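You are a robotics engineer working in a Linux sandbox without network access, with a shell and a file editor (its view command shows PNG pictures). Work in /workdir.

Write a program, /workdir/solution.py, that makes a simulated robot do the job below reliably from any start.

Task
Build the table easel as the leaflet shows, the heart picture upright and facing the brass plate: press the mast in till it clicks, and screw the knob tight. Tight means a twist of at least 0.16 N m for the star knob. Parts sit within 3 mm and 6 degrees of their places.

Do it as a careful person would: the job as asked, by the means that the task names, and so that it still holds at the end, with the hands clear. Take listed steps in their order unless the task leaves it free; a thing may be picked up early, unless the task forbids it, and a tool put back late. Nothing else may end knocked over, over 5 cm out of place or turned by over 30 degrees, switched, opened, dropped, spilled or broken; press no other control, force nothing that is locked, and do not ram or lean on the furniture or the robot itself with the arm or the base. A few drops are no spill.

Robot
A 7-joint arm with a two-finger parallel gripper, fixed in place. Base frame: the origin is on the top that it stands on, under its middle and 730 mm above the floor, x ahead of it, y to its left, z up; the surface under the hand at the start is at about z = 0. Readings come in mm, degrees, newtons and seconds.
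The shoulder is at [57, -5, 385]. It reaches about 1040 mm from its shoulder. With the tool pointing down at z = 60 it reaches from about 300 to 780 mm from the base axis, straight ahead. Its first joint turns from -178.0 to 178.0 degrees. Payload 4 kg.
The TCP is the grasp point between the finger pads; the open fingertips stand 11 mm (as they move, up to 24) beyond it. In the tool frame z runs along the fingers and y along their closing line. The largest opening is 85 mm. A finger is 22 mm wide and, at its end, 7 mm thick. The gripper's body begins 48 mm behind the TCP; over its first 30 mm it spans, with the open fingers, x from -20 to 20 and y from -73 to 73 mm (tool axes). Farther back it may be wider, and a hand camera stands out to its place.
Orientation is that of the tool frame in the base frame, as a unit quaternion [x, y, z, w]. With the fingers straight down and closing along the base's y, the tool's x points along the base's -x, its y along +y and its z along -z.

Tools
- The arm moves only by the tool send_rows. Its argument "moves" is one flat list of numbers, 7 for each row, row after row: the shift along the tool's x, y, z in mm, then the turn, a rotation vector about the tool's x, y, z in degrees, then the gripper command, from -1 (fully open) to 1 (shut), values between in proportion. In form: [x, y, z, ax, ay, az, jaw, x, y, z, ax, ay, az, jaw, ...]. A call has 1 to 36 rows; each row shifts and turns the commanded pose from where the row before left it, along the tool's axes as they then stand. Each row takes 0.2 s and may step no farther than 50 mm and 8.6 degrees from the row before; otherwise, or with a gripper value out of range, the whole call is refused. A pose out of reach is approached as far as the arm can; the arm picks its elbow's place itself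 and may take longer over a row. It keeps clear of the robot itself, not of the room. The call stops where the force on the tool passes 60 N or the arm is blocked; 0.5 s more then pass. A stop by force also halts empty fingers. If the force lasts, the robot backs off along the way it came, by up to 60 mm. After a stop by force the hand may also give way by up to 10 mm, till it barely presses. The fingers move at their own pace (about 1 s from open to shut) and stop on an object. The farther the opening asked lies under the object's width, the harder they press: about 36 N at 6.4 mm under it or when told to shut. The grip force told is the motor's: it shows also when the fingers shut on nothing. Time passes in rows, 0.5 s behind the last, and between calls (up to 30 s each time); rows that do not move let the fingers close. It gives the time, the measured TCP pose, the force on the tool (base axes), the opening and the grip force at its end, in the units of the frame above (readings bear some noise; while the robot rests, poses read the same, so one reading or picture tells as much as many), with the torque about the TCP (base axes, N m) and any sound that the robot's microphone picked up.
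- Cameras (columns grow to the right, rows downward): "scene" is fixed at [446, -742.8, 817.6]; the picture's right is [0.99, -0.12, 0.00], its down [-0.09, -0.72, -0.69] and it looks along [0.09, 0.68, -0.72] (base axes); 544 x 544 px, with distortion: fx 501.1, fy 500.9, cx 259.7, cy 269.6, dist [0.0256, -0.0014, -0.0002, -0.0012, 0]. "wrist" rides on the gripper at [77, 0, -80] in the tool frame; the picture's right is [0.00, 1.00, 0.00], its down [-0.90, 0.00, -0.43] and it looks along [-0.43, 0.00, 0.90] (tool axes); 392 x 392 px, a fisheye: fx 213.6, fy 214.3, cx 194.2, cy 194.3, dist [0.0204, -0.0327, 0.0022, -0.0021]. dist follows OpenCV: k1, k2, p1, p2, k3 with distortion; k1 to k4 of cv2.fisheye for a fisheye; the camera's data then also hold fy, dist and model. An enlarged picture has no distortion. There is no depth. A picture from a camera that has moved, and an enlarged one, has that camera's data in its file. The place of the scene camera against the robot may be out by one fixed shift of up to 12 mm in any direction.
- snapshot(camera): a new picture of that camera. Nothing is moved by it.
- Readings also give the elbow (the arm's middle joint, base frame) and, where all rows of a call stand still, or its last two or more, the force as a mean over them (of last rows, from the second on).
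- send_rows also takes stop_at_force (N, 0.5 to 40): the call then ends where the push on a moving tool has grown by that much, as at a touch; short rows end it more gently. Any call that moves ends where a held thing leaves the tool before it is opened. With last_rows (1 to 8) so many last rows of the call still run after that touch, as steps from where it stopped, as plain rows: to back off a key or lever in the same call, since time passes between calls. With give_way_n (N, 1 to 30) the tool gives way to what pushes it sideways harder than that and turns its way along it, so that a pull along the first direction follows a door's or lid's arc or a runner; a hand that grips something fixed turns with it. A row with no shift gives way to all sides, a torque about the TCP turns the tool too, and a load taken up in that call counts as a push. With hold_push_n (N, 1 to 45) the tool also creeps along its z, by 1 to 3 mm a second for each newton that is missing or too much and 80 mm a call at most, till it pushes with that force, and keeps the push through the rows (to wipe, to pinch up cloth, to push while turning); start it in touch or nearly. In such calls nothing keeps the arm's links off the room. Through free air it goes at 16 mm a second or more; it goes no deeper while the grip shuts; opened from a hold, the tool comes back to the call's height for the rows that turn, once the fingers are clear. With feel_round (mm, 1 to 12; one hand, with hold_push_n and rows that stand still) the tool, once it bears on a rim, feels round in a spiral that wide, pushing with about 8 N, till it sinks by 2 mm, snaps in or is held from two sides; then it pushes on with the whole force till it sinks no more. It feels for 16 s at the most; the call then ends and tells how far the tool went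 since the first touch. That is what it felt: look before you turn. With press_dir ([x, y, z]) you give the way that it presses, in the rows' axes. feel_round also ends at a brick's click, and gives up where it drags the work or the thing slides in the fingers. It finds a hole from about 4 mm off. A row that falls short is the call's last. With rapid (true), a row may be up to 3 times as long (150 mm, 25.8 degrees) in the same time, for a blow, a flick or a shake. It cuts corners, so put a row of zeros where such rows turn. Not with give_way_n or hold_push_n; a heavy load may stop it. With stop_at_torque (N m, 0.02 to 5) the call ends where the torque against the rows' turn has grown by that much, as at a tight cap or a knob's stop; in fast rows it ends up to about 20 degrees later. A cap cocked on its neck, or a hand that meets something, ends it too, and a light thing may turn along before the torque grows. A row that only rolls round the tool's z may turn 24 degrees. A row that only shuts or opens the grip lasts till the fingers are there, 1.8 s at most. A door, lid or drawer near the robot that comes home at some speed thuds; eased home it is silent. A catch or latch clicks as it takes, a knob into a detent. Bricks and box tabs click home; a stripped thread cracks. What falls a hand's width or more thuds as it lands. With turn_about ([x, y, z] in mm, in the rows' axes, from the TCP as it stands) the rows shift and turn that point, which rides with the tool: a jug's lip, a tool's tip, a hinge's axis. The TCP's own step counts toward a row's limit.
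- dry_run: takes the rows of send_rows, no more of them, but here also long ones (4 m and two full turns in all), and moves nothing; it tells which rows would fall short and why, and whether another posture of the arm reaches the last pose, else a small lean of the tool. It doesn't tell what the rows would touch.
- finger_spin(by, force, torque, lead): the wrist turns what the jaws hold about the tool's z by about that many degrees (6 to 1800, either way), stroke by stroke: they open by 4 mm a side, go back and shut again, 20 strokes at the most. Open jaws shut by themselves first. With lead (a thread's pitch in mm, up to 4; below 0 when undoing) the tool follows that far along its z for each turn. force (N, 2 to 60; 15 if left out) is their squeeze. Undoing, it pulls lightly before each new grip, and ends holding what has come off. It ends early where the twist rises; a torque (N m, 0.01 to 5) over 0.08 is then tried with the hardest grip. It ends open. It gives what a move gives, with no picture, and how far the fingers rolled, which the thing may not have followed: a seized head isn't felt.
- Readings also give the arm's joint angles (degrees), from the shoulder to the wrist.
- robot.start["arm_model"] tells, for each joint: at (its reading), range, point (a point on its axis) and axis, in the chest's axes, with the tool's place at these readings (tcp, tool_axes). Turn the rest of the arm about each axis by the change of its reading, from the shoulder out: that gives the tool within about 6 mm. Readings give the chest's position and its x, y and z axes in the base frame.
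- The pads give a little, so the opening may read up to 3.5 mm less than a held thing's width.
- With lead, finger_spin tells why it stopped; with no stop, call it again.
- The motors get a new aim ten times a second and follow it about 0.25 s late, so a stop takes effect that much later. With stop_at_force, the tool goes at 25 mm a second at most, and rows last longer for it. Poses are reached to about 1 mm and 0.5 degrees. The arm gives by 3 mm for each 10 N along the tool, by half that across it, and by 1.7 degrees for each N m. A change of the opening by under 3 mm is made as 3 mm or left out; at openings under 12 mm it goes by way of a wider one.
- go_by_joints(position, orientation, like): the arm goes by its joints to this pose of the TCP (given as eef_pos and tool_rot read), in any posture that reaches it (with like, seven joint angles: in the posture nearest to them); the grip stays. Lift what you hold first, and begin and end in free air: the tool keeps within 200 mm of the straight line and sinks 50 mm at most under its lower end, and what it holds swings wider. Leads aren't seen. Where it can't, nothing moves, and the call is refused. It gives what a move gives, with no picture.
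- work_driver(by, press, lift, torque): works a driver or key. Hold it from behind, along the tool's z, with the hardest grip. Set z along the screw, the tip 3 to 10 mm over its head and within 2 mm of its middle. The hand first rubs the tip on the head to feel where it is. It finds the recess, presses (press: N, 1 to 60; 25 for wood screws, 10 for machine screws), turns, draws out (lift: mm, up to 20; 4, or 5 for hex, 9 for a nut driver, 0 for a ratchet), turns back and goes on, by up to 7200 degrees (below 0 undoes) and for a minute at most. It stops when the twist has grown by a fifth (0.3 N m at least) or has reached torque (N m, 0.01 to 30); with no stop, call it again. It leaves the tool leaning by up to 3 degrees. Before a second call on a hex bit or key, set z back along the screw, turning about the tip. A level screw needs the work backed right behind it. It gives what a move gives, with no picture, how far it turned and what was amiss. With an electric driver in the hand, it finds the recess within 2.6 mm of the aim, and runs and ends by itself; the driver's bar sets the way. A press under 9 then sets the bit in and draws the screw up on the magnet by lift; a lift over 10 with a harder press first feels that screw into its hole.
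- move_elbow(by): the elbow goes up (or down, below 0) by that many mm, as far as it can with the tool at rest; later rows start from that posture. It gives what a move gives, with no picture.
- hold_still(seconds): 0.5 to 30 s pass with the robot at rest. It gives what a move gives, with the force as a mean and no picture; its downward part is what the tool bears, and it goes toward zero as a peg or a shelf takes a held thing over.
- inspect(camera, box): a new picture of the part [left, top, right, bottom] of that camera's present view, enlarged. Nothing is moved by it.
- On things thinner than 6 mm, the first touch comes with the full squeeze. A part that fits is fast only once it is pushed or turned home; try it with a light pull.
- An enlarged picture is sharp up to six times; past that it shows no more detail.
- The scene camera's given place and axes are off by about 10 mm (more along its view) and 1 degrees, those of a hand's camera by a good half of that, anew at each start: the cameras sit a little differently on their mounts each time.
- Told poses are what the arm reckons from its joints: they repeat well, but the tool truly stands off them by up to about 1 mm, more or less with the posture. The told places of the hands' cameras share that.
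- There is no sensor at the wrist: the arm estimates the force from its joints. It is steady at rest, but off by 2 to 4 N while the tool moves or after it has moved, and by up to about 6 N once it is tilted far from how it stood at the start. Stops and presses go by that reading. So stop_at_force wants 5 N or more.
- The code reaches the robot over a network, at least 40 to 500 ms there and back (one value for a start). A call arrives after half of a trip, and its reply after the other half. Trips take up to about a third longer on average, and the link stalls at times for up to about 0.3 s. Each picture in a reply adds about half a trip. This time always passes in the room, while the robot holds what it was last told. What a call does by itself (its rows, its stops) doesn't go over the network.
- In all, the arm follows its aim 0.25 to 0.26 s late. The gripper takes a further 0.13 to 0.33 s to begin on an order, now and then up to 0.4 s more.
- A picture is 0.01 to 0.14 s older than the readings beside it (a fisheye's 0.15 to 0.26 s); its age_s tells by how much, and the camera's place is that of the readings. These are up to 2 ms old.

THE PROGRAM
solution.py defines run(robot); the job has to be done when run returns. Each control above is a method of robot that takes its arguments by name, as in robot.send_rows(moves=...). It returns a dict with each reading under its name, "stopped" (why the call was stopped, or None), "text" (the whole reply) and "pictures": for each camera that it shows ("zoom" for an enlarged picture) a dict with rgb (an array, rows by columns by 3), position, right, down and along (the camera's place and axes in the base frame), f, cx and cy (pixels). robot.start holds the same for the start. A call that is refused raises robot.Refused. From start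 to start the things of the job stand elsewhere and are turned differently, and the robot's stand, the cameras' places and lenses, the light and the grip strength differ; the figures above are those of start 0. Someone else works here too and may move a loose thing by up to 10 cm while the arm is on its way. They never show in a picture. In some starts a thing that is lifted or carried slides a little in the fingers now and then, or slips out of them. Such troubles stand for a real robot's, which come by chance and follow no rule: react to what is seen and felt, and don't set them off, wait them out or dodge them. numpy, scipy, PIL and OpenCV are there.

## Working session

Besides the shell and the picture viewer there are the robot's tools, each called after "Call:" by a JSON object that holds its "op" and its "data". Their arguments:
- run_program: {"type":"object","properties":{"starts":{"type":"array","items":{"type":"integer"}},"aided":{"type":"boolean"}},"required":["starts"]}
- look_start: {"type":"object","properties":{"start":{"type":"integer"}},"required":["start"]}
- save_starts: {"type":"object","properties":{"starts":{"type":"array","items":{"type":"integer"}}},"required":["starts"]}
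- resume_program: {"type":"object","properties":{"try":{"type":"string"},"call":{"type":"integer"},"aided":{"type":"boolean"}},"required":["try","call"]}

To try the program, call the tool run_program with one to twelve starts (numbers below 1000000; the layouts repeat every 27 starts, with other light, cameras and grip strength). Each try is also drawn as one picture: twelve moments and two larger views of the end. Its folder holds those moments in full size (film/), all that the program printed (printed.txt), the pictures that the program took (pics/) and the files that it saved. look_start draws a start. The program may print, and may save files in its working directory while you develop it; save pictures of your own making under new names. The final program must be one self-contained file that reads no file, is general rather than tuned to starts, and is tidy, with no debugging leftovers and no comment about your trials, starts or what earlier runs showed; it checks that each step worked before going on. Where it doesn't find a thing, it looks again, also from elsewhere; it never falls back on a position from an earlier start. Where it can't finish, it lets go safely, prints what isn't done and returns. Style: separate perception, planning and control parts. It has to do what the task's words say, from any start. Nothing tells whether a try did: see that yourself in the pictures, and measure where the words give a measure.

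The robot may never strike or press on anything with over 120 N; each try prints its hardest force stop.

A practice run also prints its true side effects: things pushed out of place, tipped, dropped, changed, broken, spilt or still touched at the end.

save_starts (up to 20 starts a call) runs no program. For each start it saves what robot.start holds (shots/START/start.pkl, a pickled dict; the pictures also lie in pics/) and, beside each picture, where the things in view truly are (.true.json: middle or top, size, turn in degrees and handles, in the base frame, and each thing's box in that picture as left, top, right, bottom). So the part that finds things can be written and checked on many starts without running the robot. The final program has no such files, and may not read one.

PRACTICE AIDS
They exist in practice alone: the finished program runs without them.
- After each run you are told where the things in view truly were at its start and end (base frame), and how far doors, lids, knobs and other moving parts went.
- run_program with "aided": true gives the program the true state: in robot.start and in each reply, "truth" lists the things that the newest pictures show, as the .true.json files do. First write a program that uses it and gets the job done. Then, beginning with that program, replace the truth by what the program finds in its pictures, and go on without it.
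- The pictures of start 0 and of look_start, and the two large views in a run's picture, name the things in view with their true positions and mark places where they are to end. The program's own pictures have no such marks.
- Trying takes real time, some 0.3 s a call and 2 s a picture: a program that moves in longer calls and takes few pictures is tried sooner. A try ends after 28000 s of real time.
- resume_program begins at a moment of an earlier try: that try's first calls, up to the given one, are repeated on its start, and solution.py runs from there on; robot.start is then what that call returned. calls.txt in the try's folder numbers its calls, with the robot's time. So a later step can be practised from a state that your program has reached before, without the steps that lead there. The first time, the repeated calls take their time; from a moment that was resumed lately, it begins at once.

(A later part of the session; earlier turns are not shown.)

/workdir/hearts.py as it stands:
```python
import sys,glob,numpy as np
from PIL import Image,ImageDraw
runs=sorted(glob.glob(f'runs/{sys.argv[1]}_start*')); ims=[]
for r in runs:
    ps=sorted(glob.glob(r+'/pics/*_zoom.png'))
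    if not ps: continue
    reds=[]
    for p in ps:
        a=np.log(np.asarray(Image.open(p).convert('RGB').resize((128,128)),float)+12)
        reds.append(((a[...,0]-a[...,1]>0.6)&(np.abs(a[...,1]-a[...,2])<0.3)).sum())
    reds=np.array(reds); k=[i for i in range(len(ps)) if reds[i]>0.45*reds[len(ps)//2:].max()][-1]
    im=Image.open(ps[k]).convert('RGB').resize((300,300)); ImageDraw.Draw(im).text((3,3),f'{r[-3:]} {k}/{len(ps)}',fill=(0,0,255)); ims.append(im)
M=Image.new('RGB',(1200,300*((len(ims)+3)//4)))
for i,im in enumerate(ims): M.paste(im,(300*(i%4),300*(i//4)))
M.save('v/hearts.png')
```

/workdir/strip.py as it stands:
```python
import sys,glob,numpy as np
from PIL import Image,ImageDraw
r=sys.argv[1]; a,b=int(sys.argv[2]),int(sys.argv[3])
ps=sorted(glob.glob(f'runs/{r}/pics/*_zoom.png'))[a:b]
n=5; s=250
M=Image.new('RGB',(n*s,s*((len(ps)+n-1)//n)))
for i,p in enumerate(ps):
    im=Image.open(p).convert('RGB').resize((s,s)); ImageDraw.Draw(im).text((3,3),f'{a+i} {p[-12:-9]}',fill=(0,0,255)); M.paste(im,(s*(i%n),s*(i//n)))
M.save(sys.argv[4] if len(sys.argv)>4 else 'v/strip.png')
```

View /workdir/v/hearts.png

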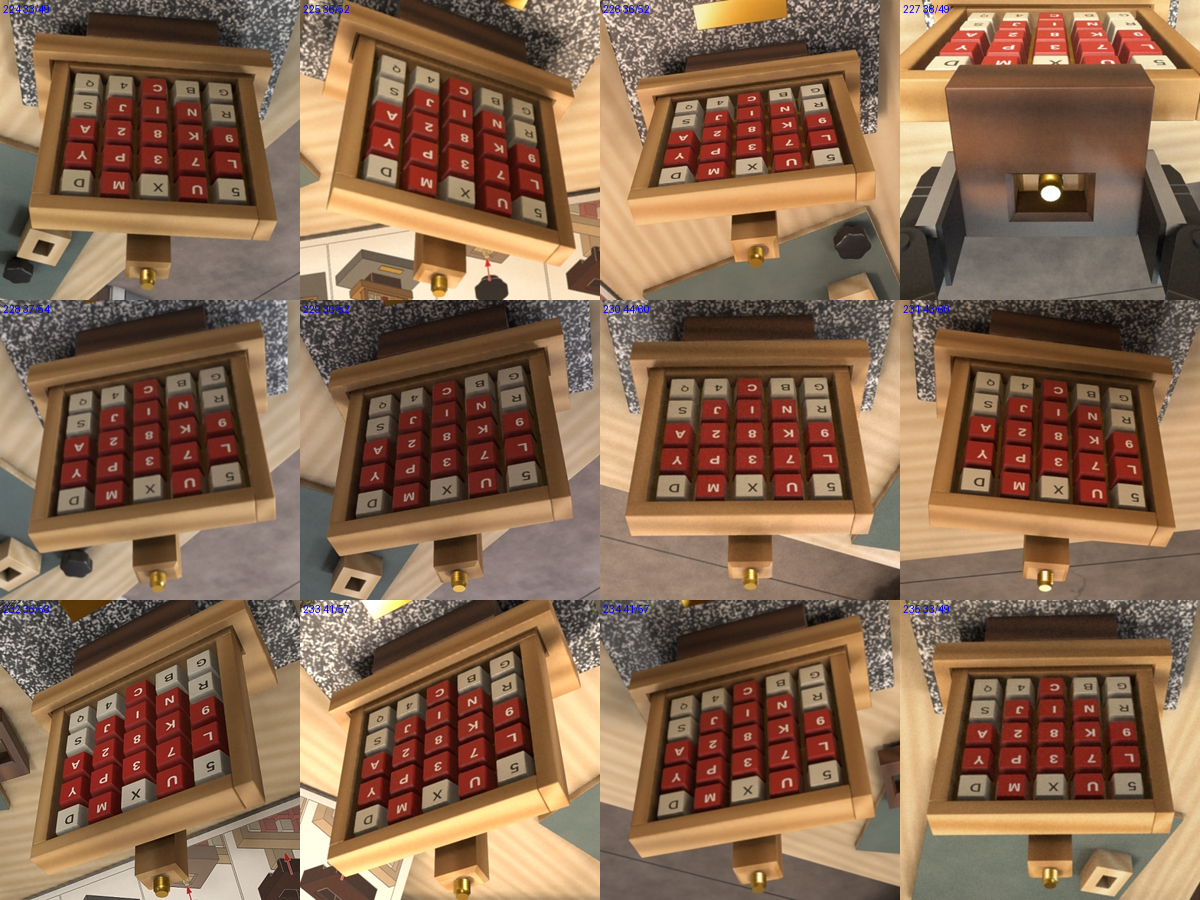

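View /workdir/runs/042_start230/film.png

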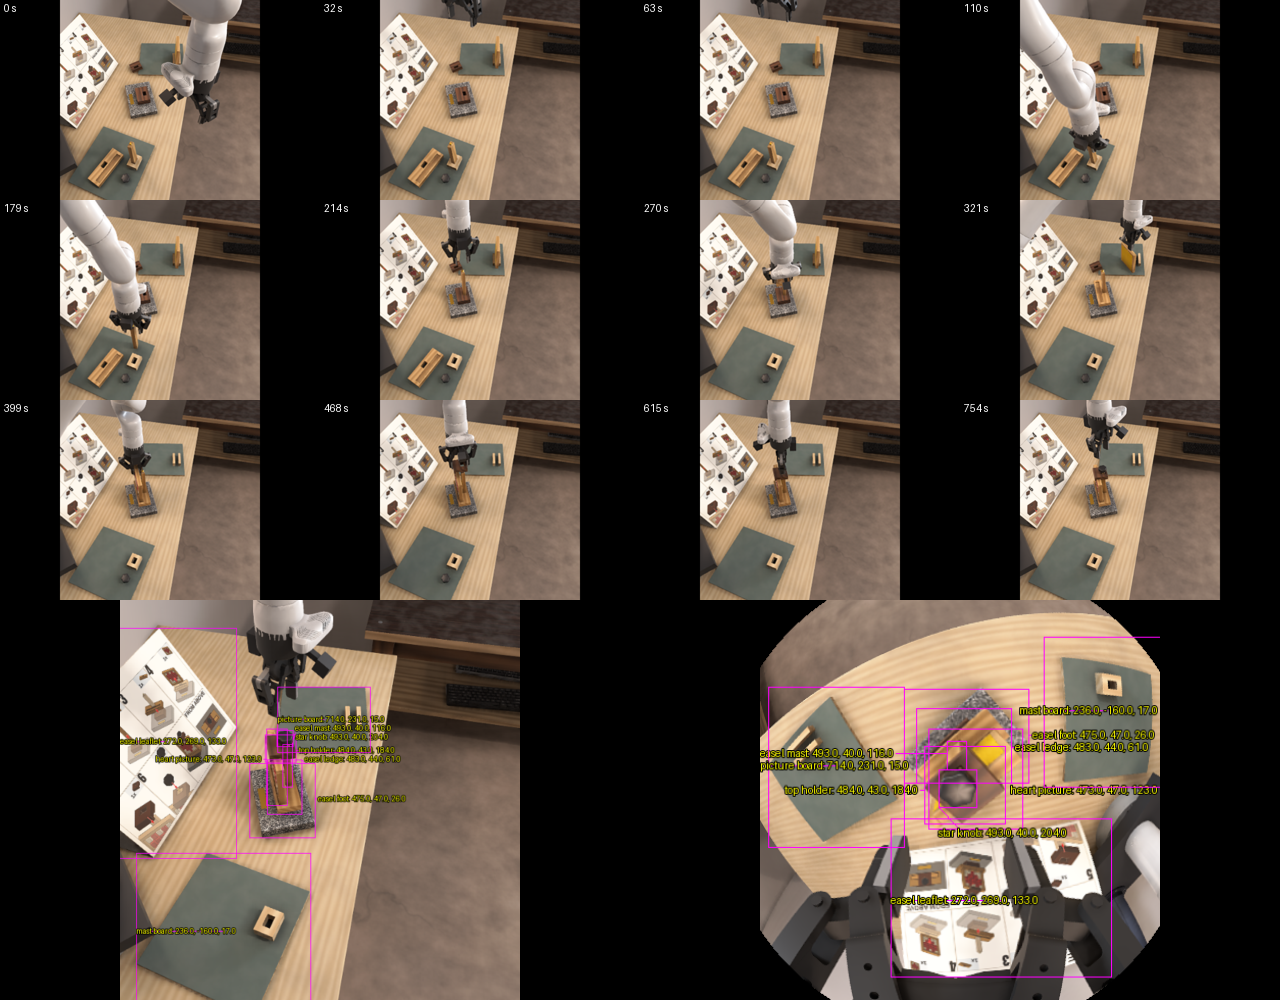

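View /workdir/v/ends_a.png

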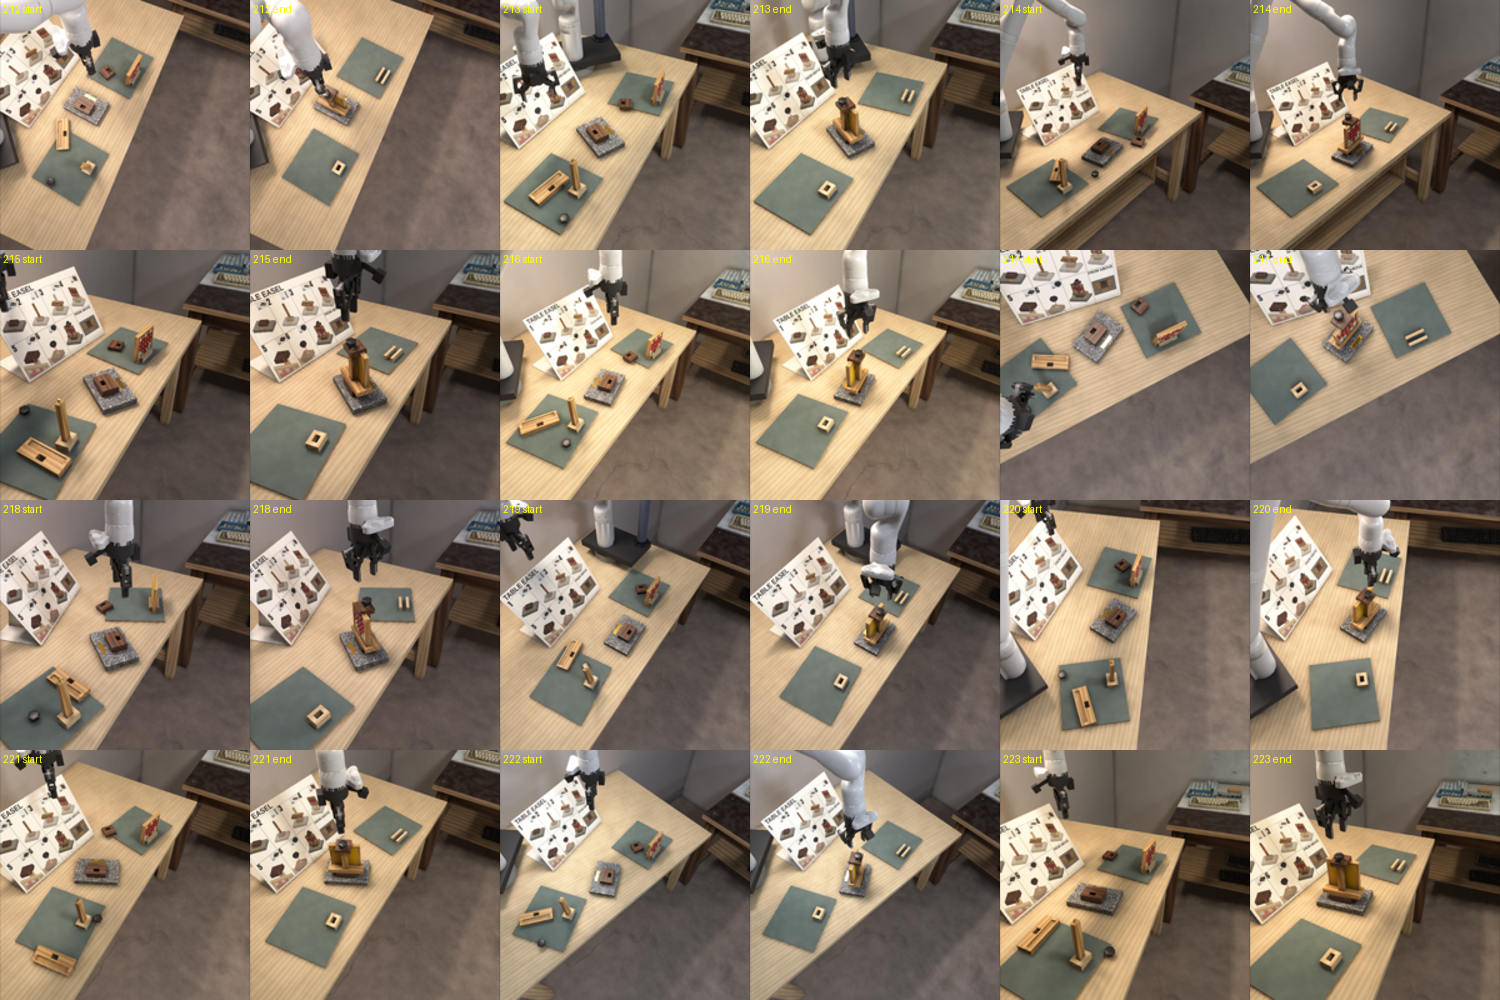

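View /workdir/v/ends_b.png

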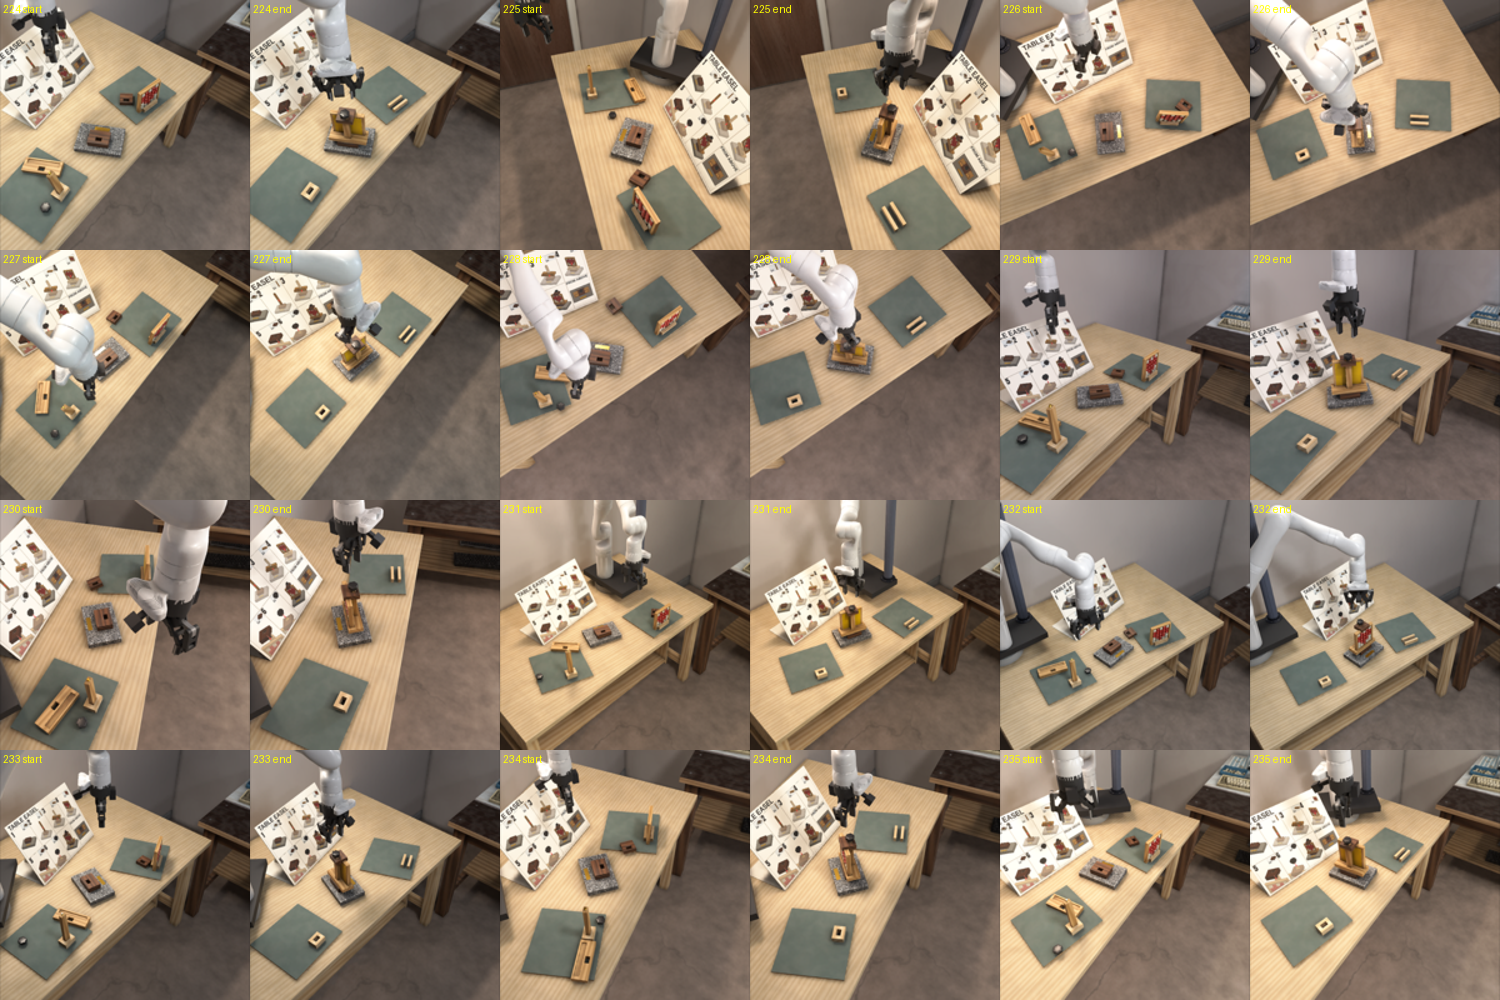

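Call:
{"op": "run_program", "data": {"starts": [236,237,238]}}

```text
start 236: the program ran to its end; ended at 707 s after 187 calls; force stops 0; side effects: none; picture: runs/043_start236/film.png
truly, at the start (base frame, mm): easel foot middle [519.0, 85.0, 26.0], turned -92.0 degrees; easel ledge middle [206.0, -86.0, 18.0], turned 155.0 degrees; heart picture middle [750.0, 209.0, 68.0], turned 49.0 degrees; top holder middle [657.0, 332.0, 18.0], turned -158.0 degrees; easel mast middle [339.0, -173.0, 95.0], turned 47.0 degrees; star knob middle [310.0, -297.0, 11.0], turned -81.0 degrees; mast board middle [264.0, -144.0, 17.0], turned 47.0 degrees
truly, at the end (base frame, mm): easel foot middle [520.0, 85.0, 26.0], turned -92.0 degrees; easel ledge middle [529.0, 85.0, 61.0], turned -92.0 degrees; heart picture middle [518.0, 84.0, 123.0], turned -92.0 degrees; top holder middle [529.0, 84.0, 184.0], turned -92.0 degrees; easel mast middle [540.0, 84.0, 116.0], turned 88.0 degrees; star knob middle [540.0, 84.0, 204.0], turned -91.0 degrees; picture board middle [703.0, 276.0, 15.0], turned 49.0 degrees; easel leaflet middle [257.0, 271.0, 133.0], turned 46.0 degrees
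The mast is in place.
The ledge is in place.
The picture is in place.
The top holder is in place.
The star knob is in place.

start 237: the program ran to its end; ended at 693 s after 195 calls; force stops 0; side effects: none; picture: runs/043_start237/film.png
truly, at the start (base frame, mm): easel foot middle [525.0, 65.0, 26.0], turned 128.0 degrees; easel ledge middle [370.0, -4.0, 18.0], turned -32.0 degrees; heart picture middle [737.0, 237.0, 68.0], turned 38.0 degrees; top holder middle [676.0, 149.0, 18.0], turned 123.0 degrees; easel mast middle [362.0, -150.0, 95.0], turned 38.0 degrees; star knob middle [342.0, -265.0, 11.0], turned -138.0 degrees; easel leaflet middle [263.0, 286.0, 133.0], turned 46.0 degrees; picture board middle [704.0, 313.0, 15.0], turned 38.0 degrees
truly, at the end (base frame, mm): easel foot middle [525.0, 65.0, 26.0], turned 128.0 degrees; easel ledge middle [517.0, 60.0, 61.0], turned 128.0 degrees; heart picture middle [526.0, 67.0, 123.0], turned 128.0 degrees; top holder middle [517.0, 59.0, 184.0], turned 128.0 degrees; easel mast middle [509.0, 53.0, 116.0], turned 128.0 degrees; star knob middle [509.0, 53.0, 204.0], turned -110.0 degrees; easel leaflet middle [263.0, 286.0, 133.0], turned 46.0 degrees; mast board middle [292.0, -109.0, 17.0], turned 38.0 degrees; picture board middle [704.0, 313.0, 15.0], turned 38.0 degrees
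The mast is in place.
The ledge is in place.
The picture is in place.
The top holder is in place.
The star knob: it isn't down and tight.
The star knob is in place.

start 238: the program ran to its end; ended at 755 s after 220 calls; force stops 0; side effects: none; picture: runs/043_start238/film.png
truly, at the start (base frame, mm): easel foot middle [505.0, -79.0, 26.0], turned 174.0 degrees; easel ledge middle [864.0, -291.0, 16.0], turned 54.0 degrees; heart picture middle [350.0, 179.0, 68.0], turned 105.0 degrees; top holder middle [286.0, 131.0, 18.0], turned 3.0 degrees; easel mast middle [725.0, -199.0, 95.0], turned 137.0 degrees; star knob middle [610.0, -208.0, 20.0], turned -166.0 degrees; picture board middle [268.0, 177.0, 15.0], turned 105.0 degrees
truly, at the end (base frame, mm): easel foot middle [505.0, -79.0, 26.0], turned 174.0 degrees; easel ledge middle [505.0, -89.0, 61.0], turned 174.0 degrees; heart picture middle [505.0, -77.0, 123.0], turned 174.0 degrees; top holder middle [505.0, -88.0, 184.0], turned 174.0 degrees; easel mast middle [503.0, -99.0, 116.0], turned 174.0 degrees; star knob middle [503.0, -99.0, 204.0], turned 176.0 degrees; easel leaflet middle [369.0, -313.0, 133.0], turned 135.0 degrees; mast board middle [695.0, -275.0, 17.0], turned 137.0 degrees
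The mast is in place.
The ledge: the fingers didn't shut on it.
The ledge is in place.
The picture is in place.
The top holder is in place.
The star knob is in place.
```

```bash
cd /workdir && cmp solution.py solution_041.py && echo same; head -32 solution.py; grep -nE "open\(|pickle|truth|\.save|imwrite|imread|np\.load|time\.sleep|start [0-9]|trial|earlier|TODO|debug" solution.py; echo ---; grep -n "print(" solution.py; echo ---; grep -nE "^\s*#|  # " solution.py | grep -v "====" | head -40
```

```text
same
"""Builds the table easel: mast, ledge, heart picture, top holder and star knob, in this order.

Lengths are in mm and angles in degrees; poses are 4 x 4 matrices in the base frame.
"""
import collections
import contextlib
import functools
import itertools

import cv2
import numpy as np
from scipy.ndimage import minimum_filter
from scipy.optimize import least_squares
from scipy.spatial import ConvexHull
from scipy.spatial.transform import Rotation


class Setback(Exception):
    """A step didn't work out."""


class Lost(Setback):
    """A part isn't where it was."""


class Impasse(Setback):
    """Another try is unlikely to do better."""


class Refusal(Setback):
    """The robot declined a call."""

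---
2088:            print(f"The {shape.name} is in place.")
2106:                print(f"The {shape.name}: {setback}.")
2382:        print(f"Giving up: {trouble}. Not done: {missing}.")
2386:        print(f"The hand could not be taken clear: {trouble}.")
---
35:# Geometry
140:# The things: each in its own frame, with z up from its underside and its front to -y.
141:# A box is (x0, x1, y0, y1, z0, z1).
401:# The wrist camera's place in the tool's frame.
404:# The ranges of log(red / green), of log(green / blue) and of log(brightness / brightness of the picture).
423:# What the picture and the mast stand in at first, and where that is on its mat.
428:# The order of the leaflet: each part's seat in the foot's frame, the part that it goes on or in, and how far above
429:# its seat it first meets that (entry), has passed the bevels (neck) and may still seem to be when it bears (slack).
444:# The ways that a part can lie; the first is upright.
456:# The ways that a part fills nearly the same space; the first is the right one.
460:# What lies behind the table, in the frame of the leaflet's front edge.
463:# The robot's own plate, column and post.
470:# Perception: finding shapes in pictures
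473:# The relative contrast of a faint edge, and the grey level of a glare.
898:# Perception: where to look, and what that tells of the scene
1254:# Planning: the arm's reach and its ways between the things
1257:# The radius of the forearm, and how far the arm keeps from everything on its way and at its work.
1260:# The detours that a carried part may take round its goal.
1518:# Planning: grasps
1521:# By how much the fingers open beyond a part's width, and how far the hand then has to keep from other things.
1769:# Planning: freeing a fallen part with the fingertips
1772:# A move of the fingertips: the tool's path from above, the opening, the part's pose afterwards, and whether it drags.
1929:# Control: the arm and the gripper
2066:# Control: the job
```

```bash
cd /workdir && tail -32 runs/043_start237/calls.txt | tr '\n' ';'; echo; n=$(ls runs/043_start237/pics/*_zoom.png | wc -l); python3 strip.py 043_start237 $((n-10)) $n v/strip.png; python3 hearts.py 043; grep -h "spin\|SPIN" runs/040_start11[5-8]/log.txt | cut -c1-260 | head -14; grep -n "def sits" -A32 src/h_eyes.py
```

```text
164 448.4 s send_rows;165 450.2 s send_rows;166 451.6 s hold_still;167 451.9 s inspect;168 453.8 s inspect;169 456.2 s send_rows;170 457.6 s send_rows;171 458.6 s send_rows;172 462.9 s send_rows;173 465.0 s send_rows;174 530.9 s finger_spin;175 596.8 s finger_spin;176 648.9 s finger_spin;177 650.4 s send_rows;178 652.3 s send_rows;179 653.7 s hold_still;180 654.0 s inspect;181 655.9 s inspect;182 657.6 s inspect;183 659.5 s inspect;184 662.9 s go_by_joints;185 664.3 s send_rows;186 665.3 s send_rows;187 669.5 s send_rows;188 671.1 s send_rows;189 683.6 s finger_spin;190 685.0 s send_rows;191 686.8 s send_rows;192 688.1 s hold_still;193 688.5 s inspect;194 690.1 s inspect;195 692.5 s send_rows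;
  506     spin [487.9, 18.2, 226.4] None | fingers rolled: 830.0
  569     spin [488.6, 18.4, 223.9] None | fingers rolled: 720.0
  635     spin [488.1, 18.6, 221.2] the twist at the wrist rose to the torque asked for | fingers rolled: 553.0
  566     spin [621.8, 24.6, 227.4] None | fingers rolled: 900.0
  628     spin [622.4, 24.4, 224.8] None | fingers rolled: 710.0
  683     spin [621.5, 24.5, 223.9] the twist at the wrist rose to the torque asked for | fingers rolled: 476.0
  700     spin [448.4, 62.2, 228.7] None | fingers rolled: 900.0
  768     spin [447.6, 62.6, 224.8] None | fingers rolled: 880.0
  811     spin [448.6, 62.5, 222.9] the twist at the wrist rose to the torque asked for | fingers rolled: 322.0
  471     spin [524.9, -13.2, 227.5] None | fingers rolled: 750.0
  533     spin [524.9, -12.4, 225.8] None | fingers rolled: 720.0
  603     spin [524.2, -12.2, 223.4] the twist at the wrist rose to the torque asked for | fingers rolled: 630.0
332:    def sits(self, shape, seat):
333-        """Whether the part shows at this pose on the easel; the pose that it shows at is noted."""
334-        scene = self.scene
335-        for _ in range(2):
336-            scene.place(shape, scene.parts[FOOT].pose @ seat)
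337-            if shape is PICTURE:
338-                self.look_at_face()
339-            if self.look_at_easel() is not None:
340-                break
341-            self.recover(FOOT)
342-            self.go_and_see(apply(scene.parts[FOOT].pose @ seat, shape.middle), 260)
343-        due, others = Thing(shape, scene.parts[FOOT].pose @ seat), scene.things(shape)
344-        view, found = self.zoom(due.corners), []
345-        rolls = np.arange(0, 60, 10) * (shape is KNOB)
346-        seeds = scene.parts[shape].pose[None] if shape is PICTURE else due.pose @ turn(Z, rolls)
347-        for spread, doubt in (((0.4, 0.4, 0.3, 0.4, 0.4, 2), 0), ((2, 2, 4, 4, 4, 3), 0.05)):
348-            for at in climb([view], shape, seeds, np.array(spread), 3, others):
349-                at = fit([view], [Thing(shape, at)], others, np.maximum(spread, 0.6))[0]
350-                found.append((score([view], shape, at[None], 0.4, others)[0] - doubt, at))
351-        merit, at = max(found, key=lambda f: f[0])
352-        scene.place(shape, at)
353-        if merit < 1.5 * self.SEEN:
354-            raise Lost("it doesn't show on the easel")
355-        swing = angle(at[:3, 2], due.pose[:3, 2]) if shape is KNOB else gap(at, due.pose)[1]
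356-        return np.linalg.norm(scene.parts[shape].middle - due.middle) < 2.8 and swing < 5
```

View /workdir/v/strip.png

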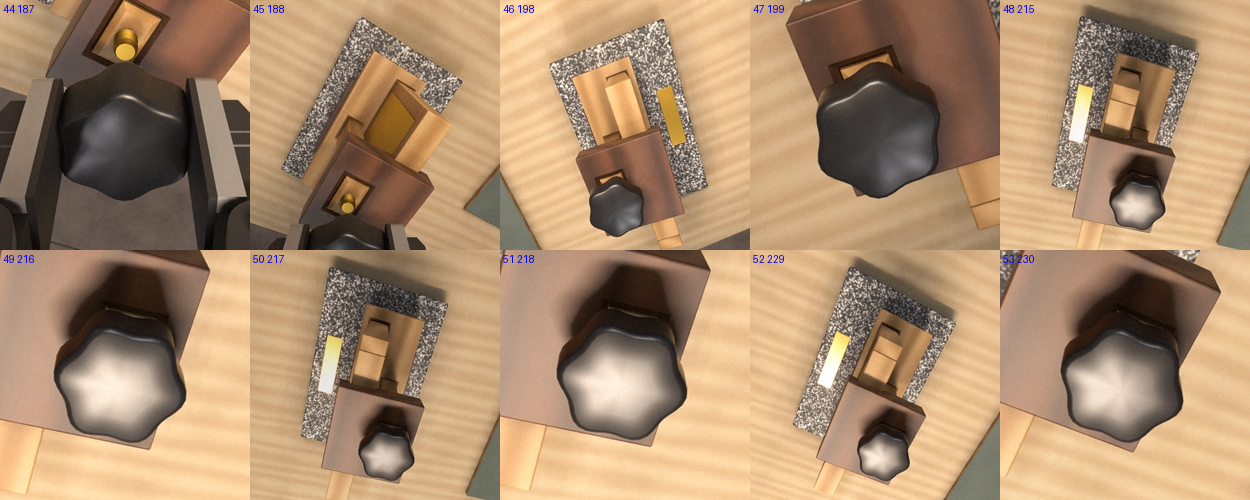

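View /workdir/v/hearts.png

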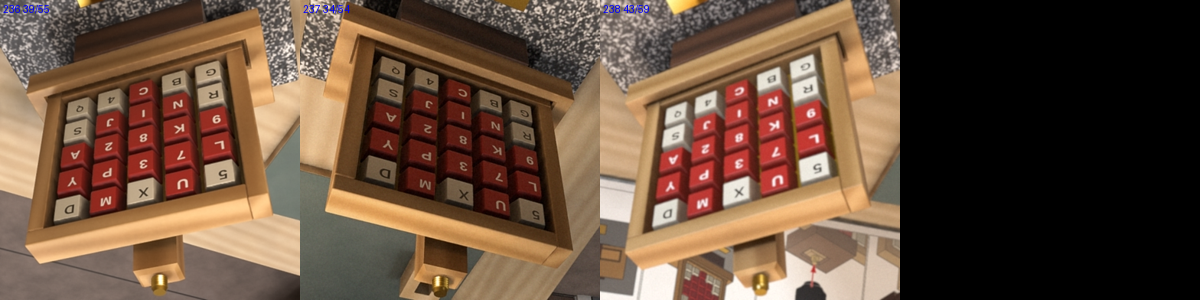

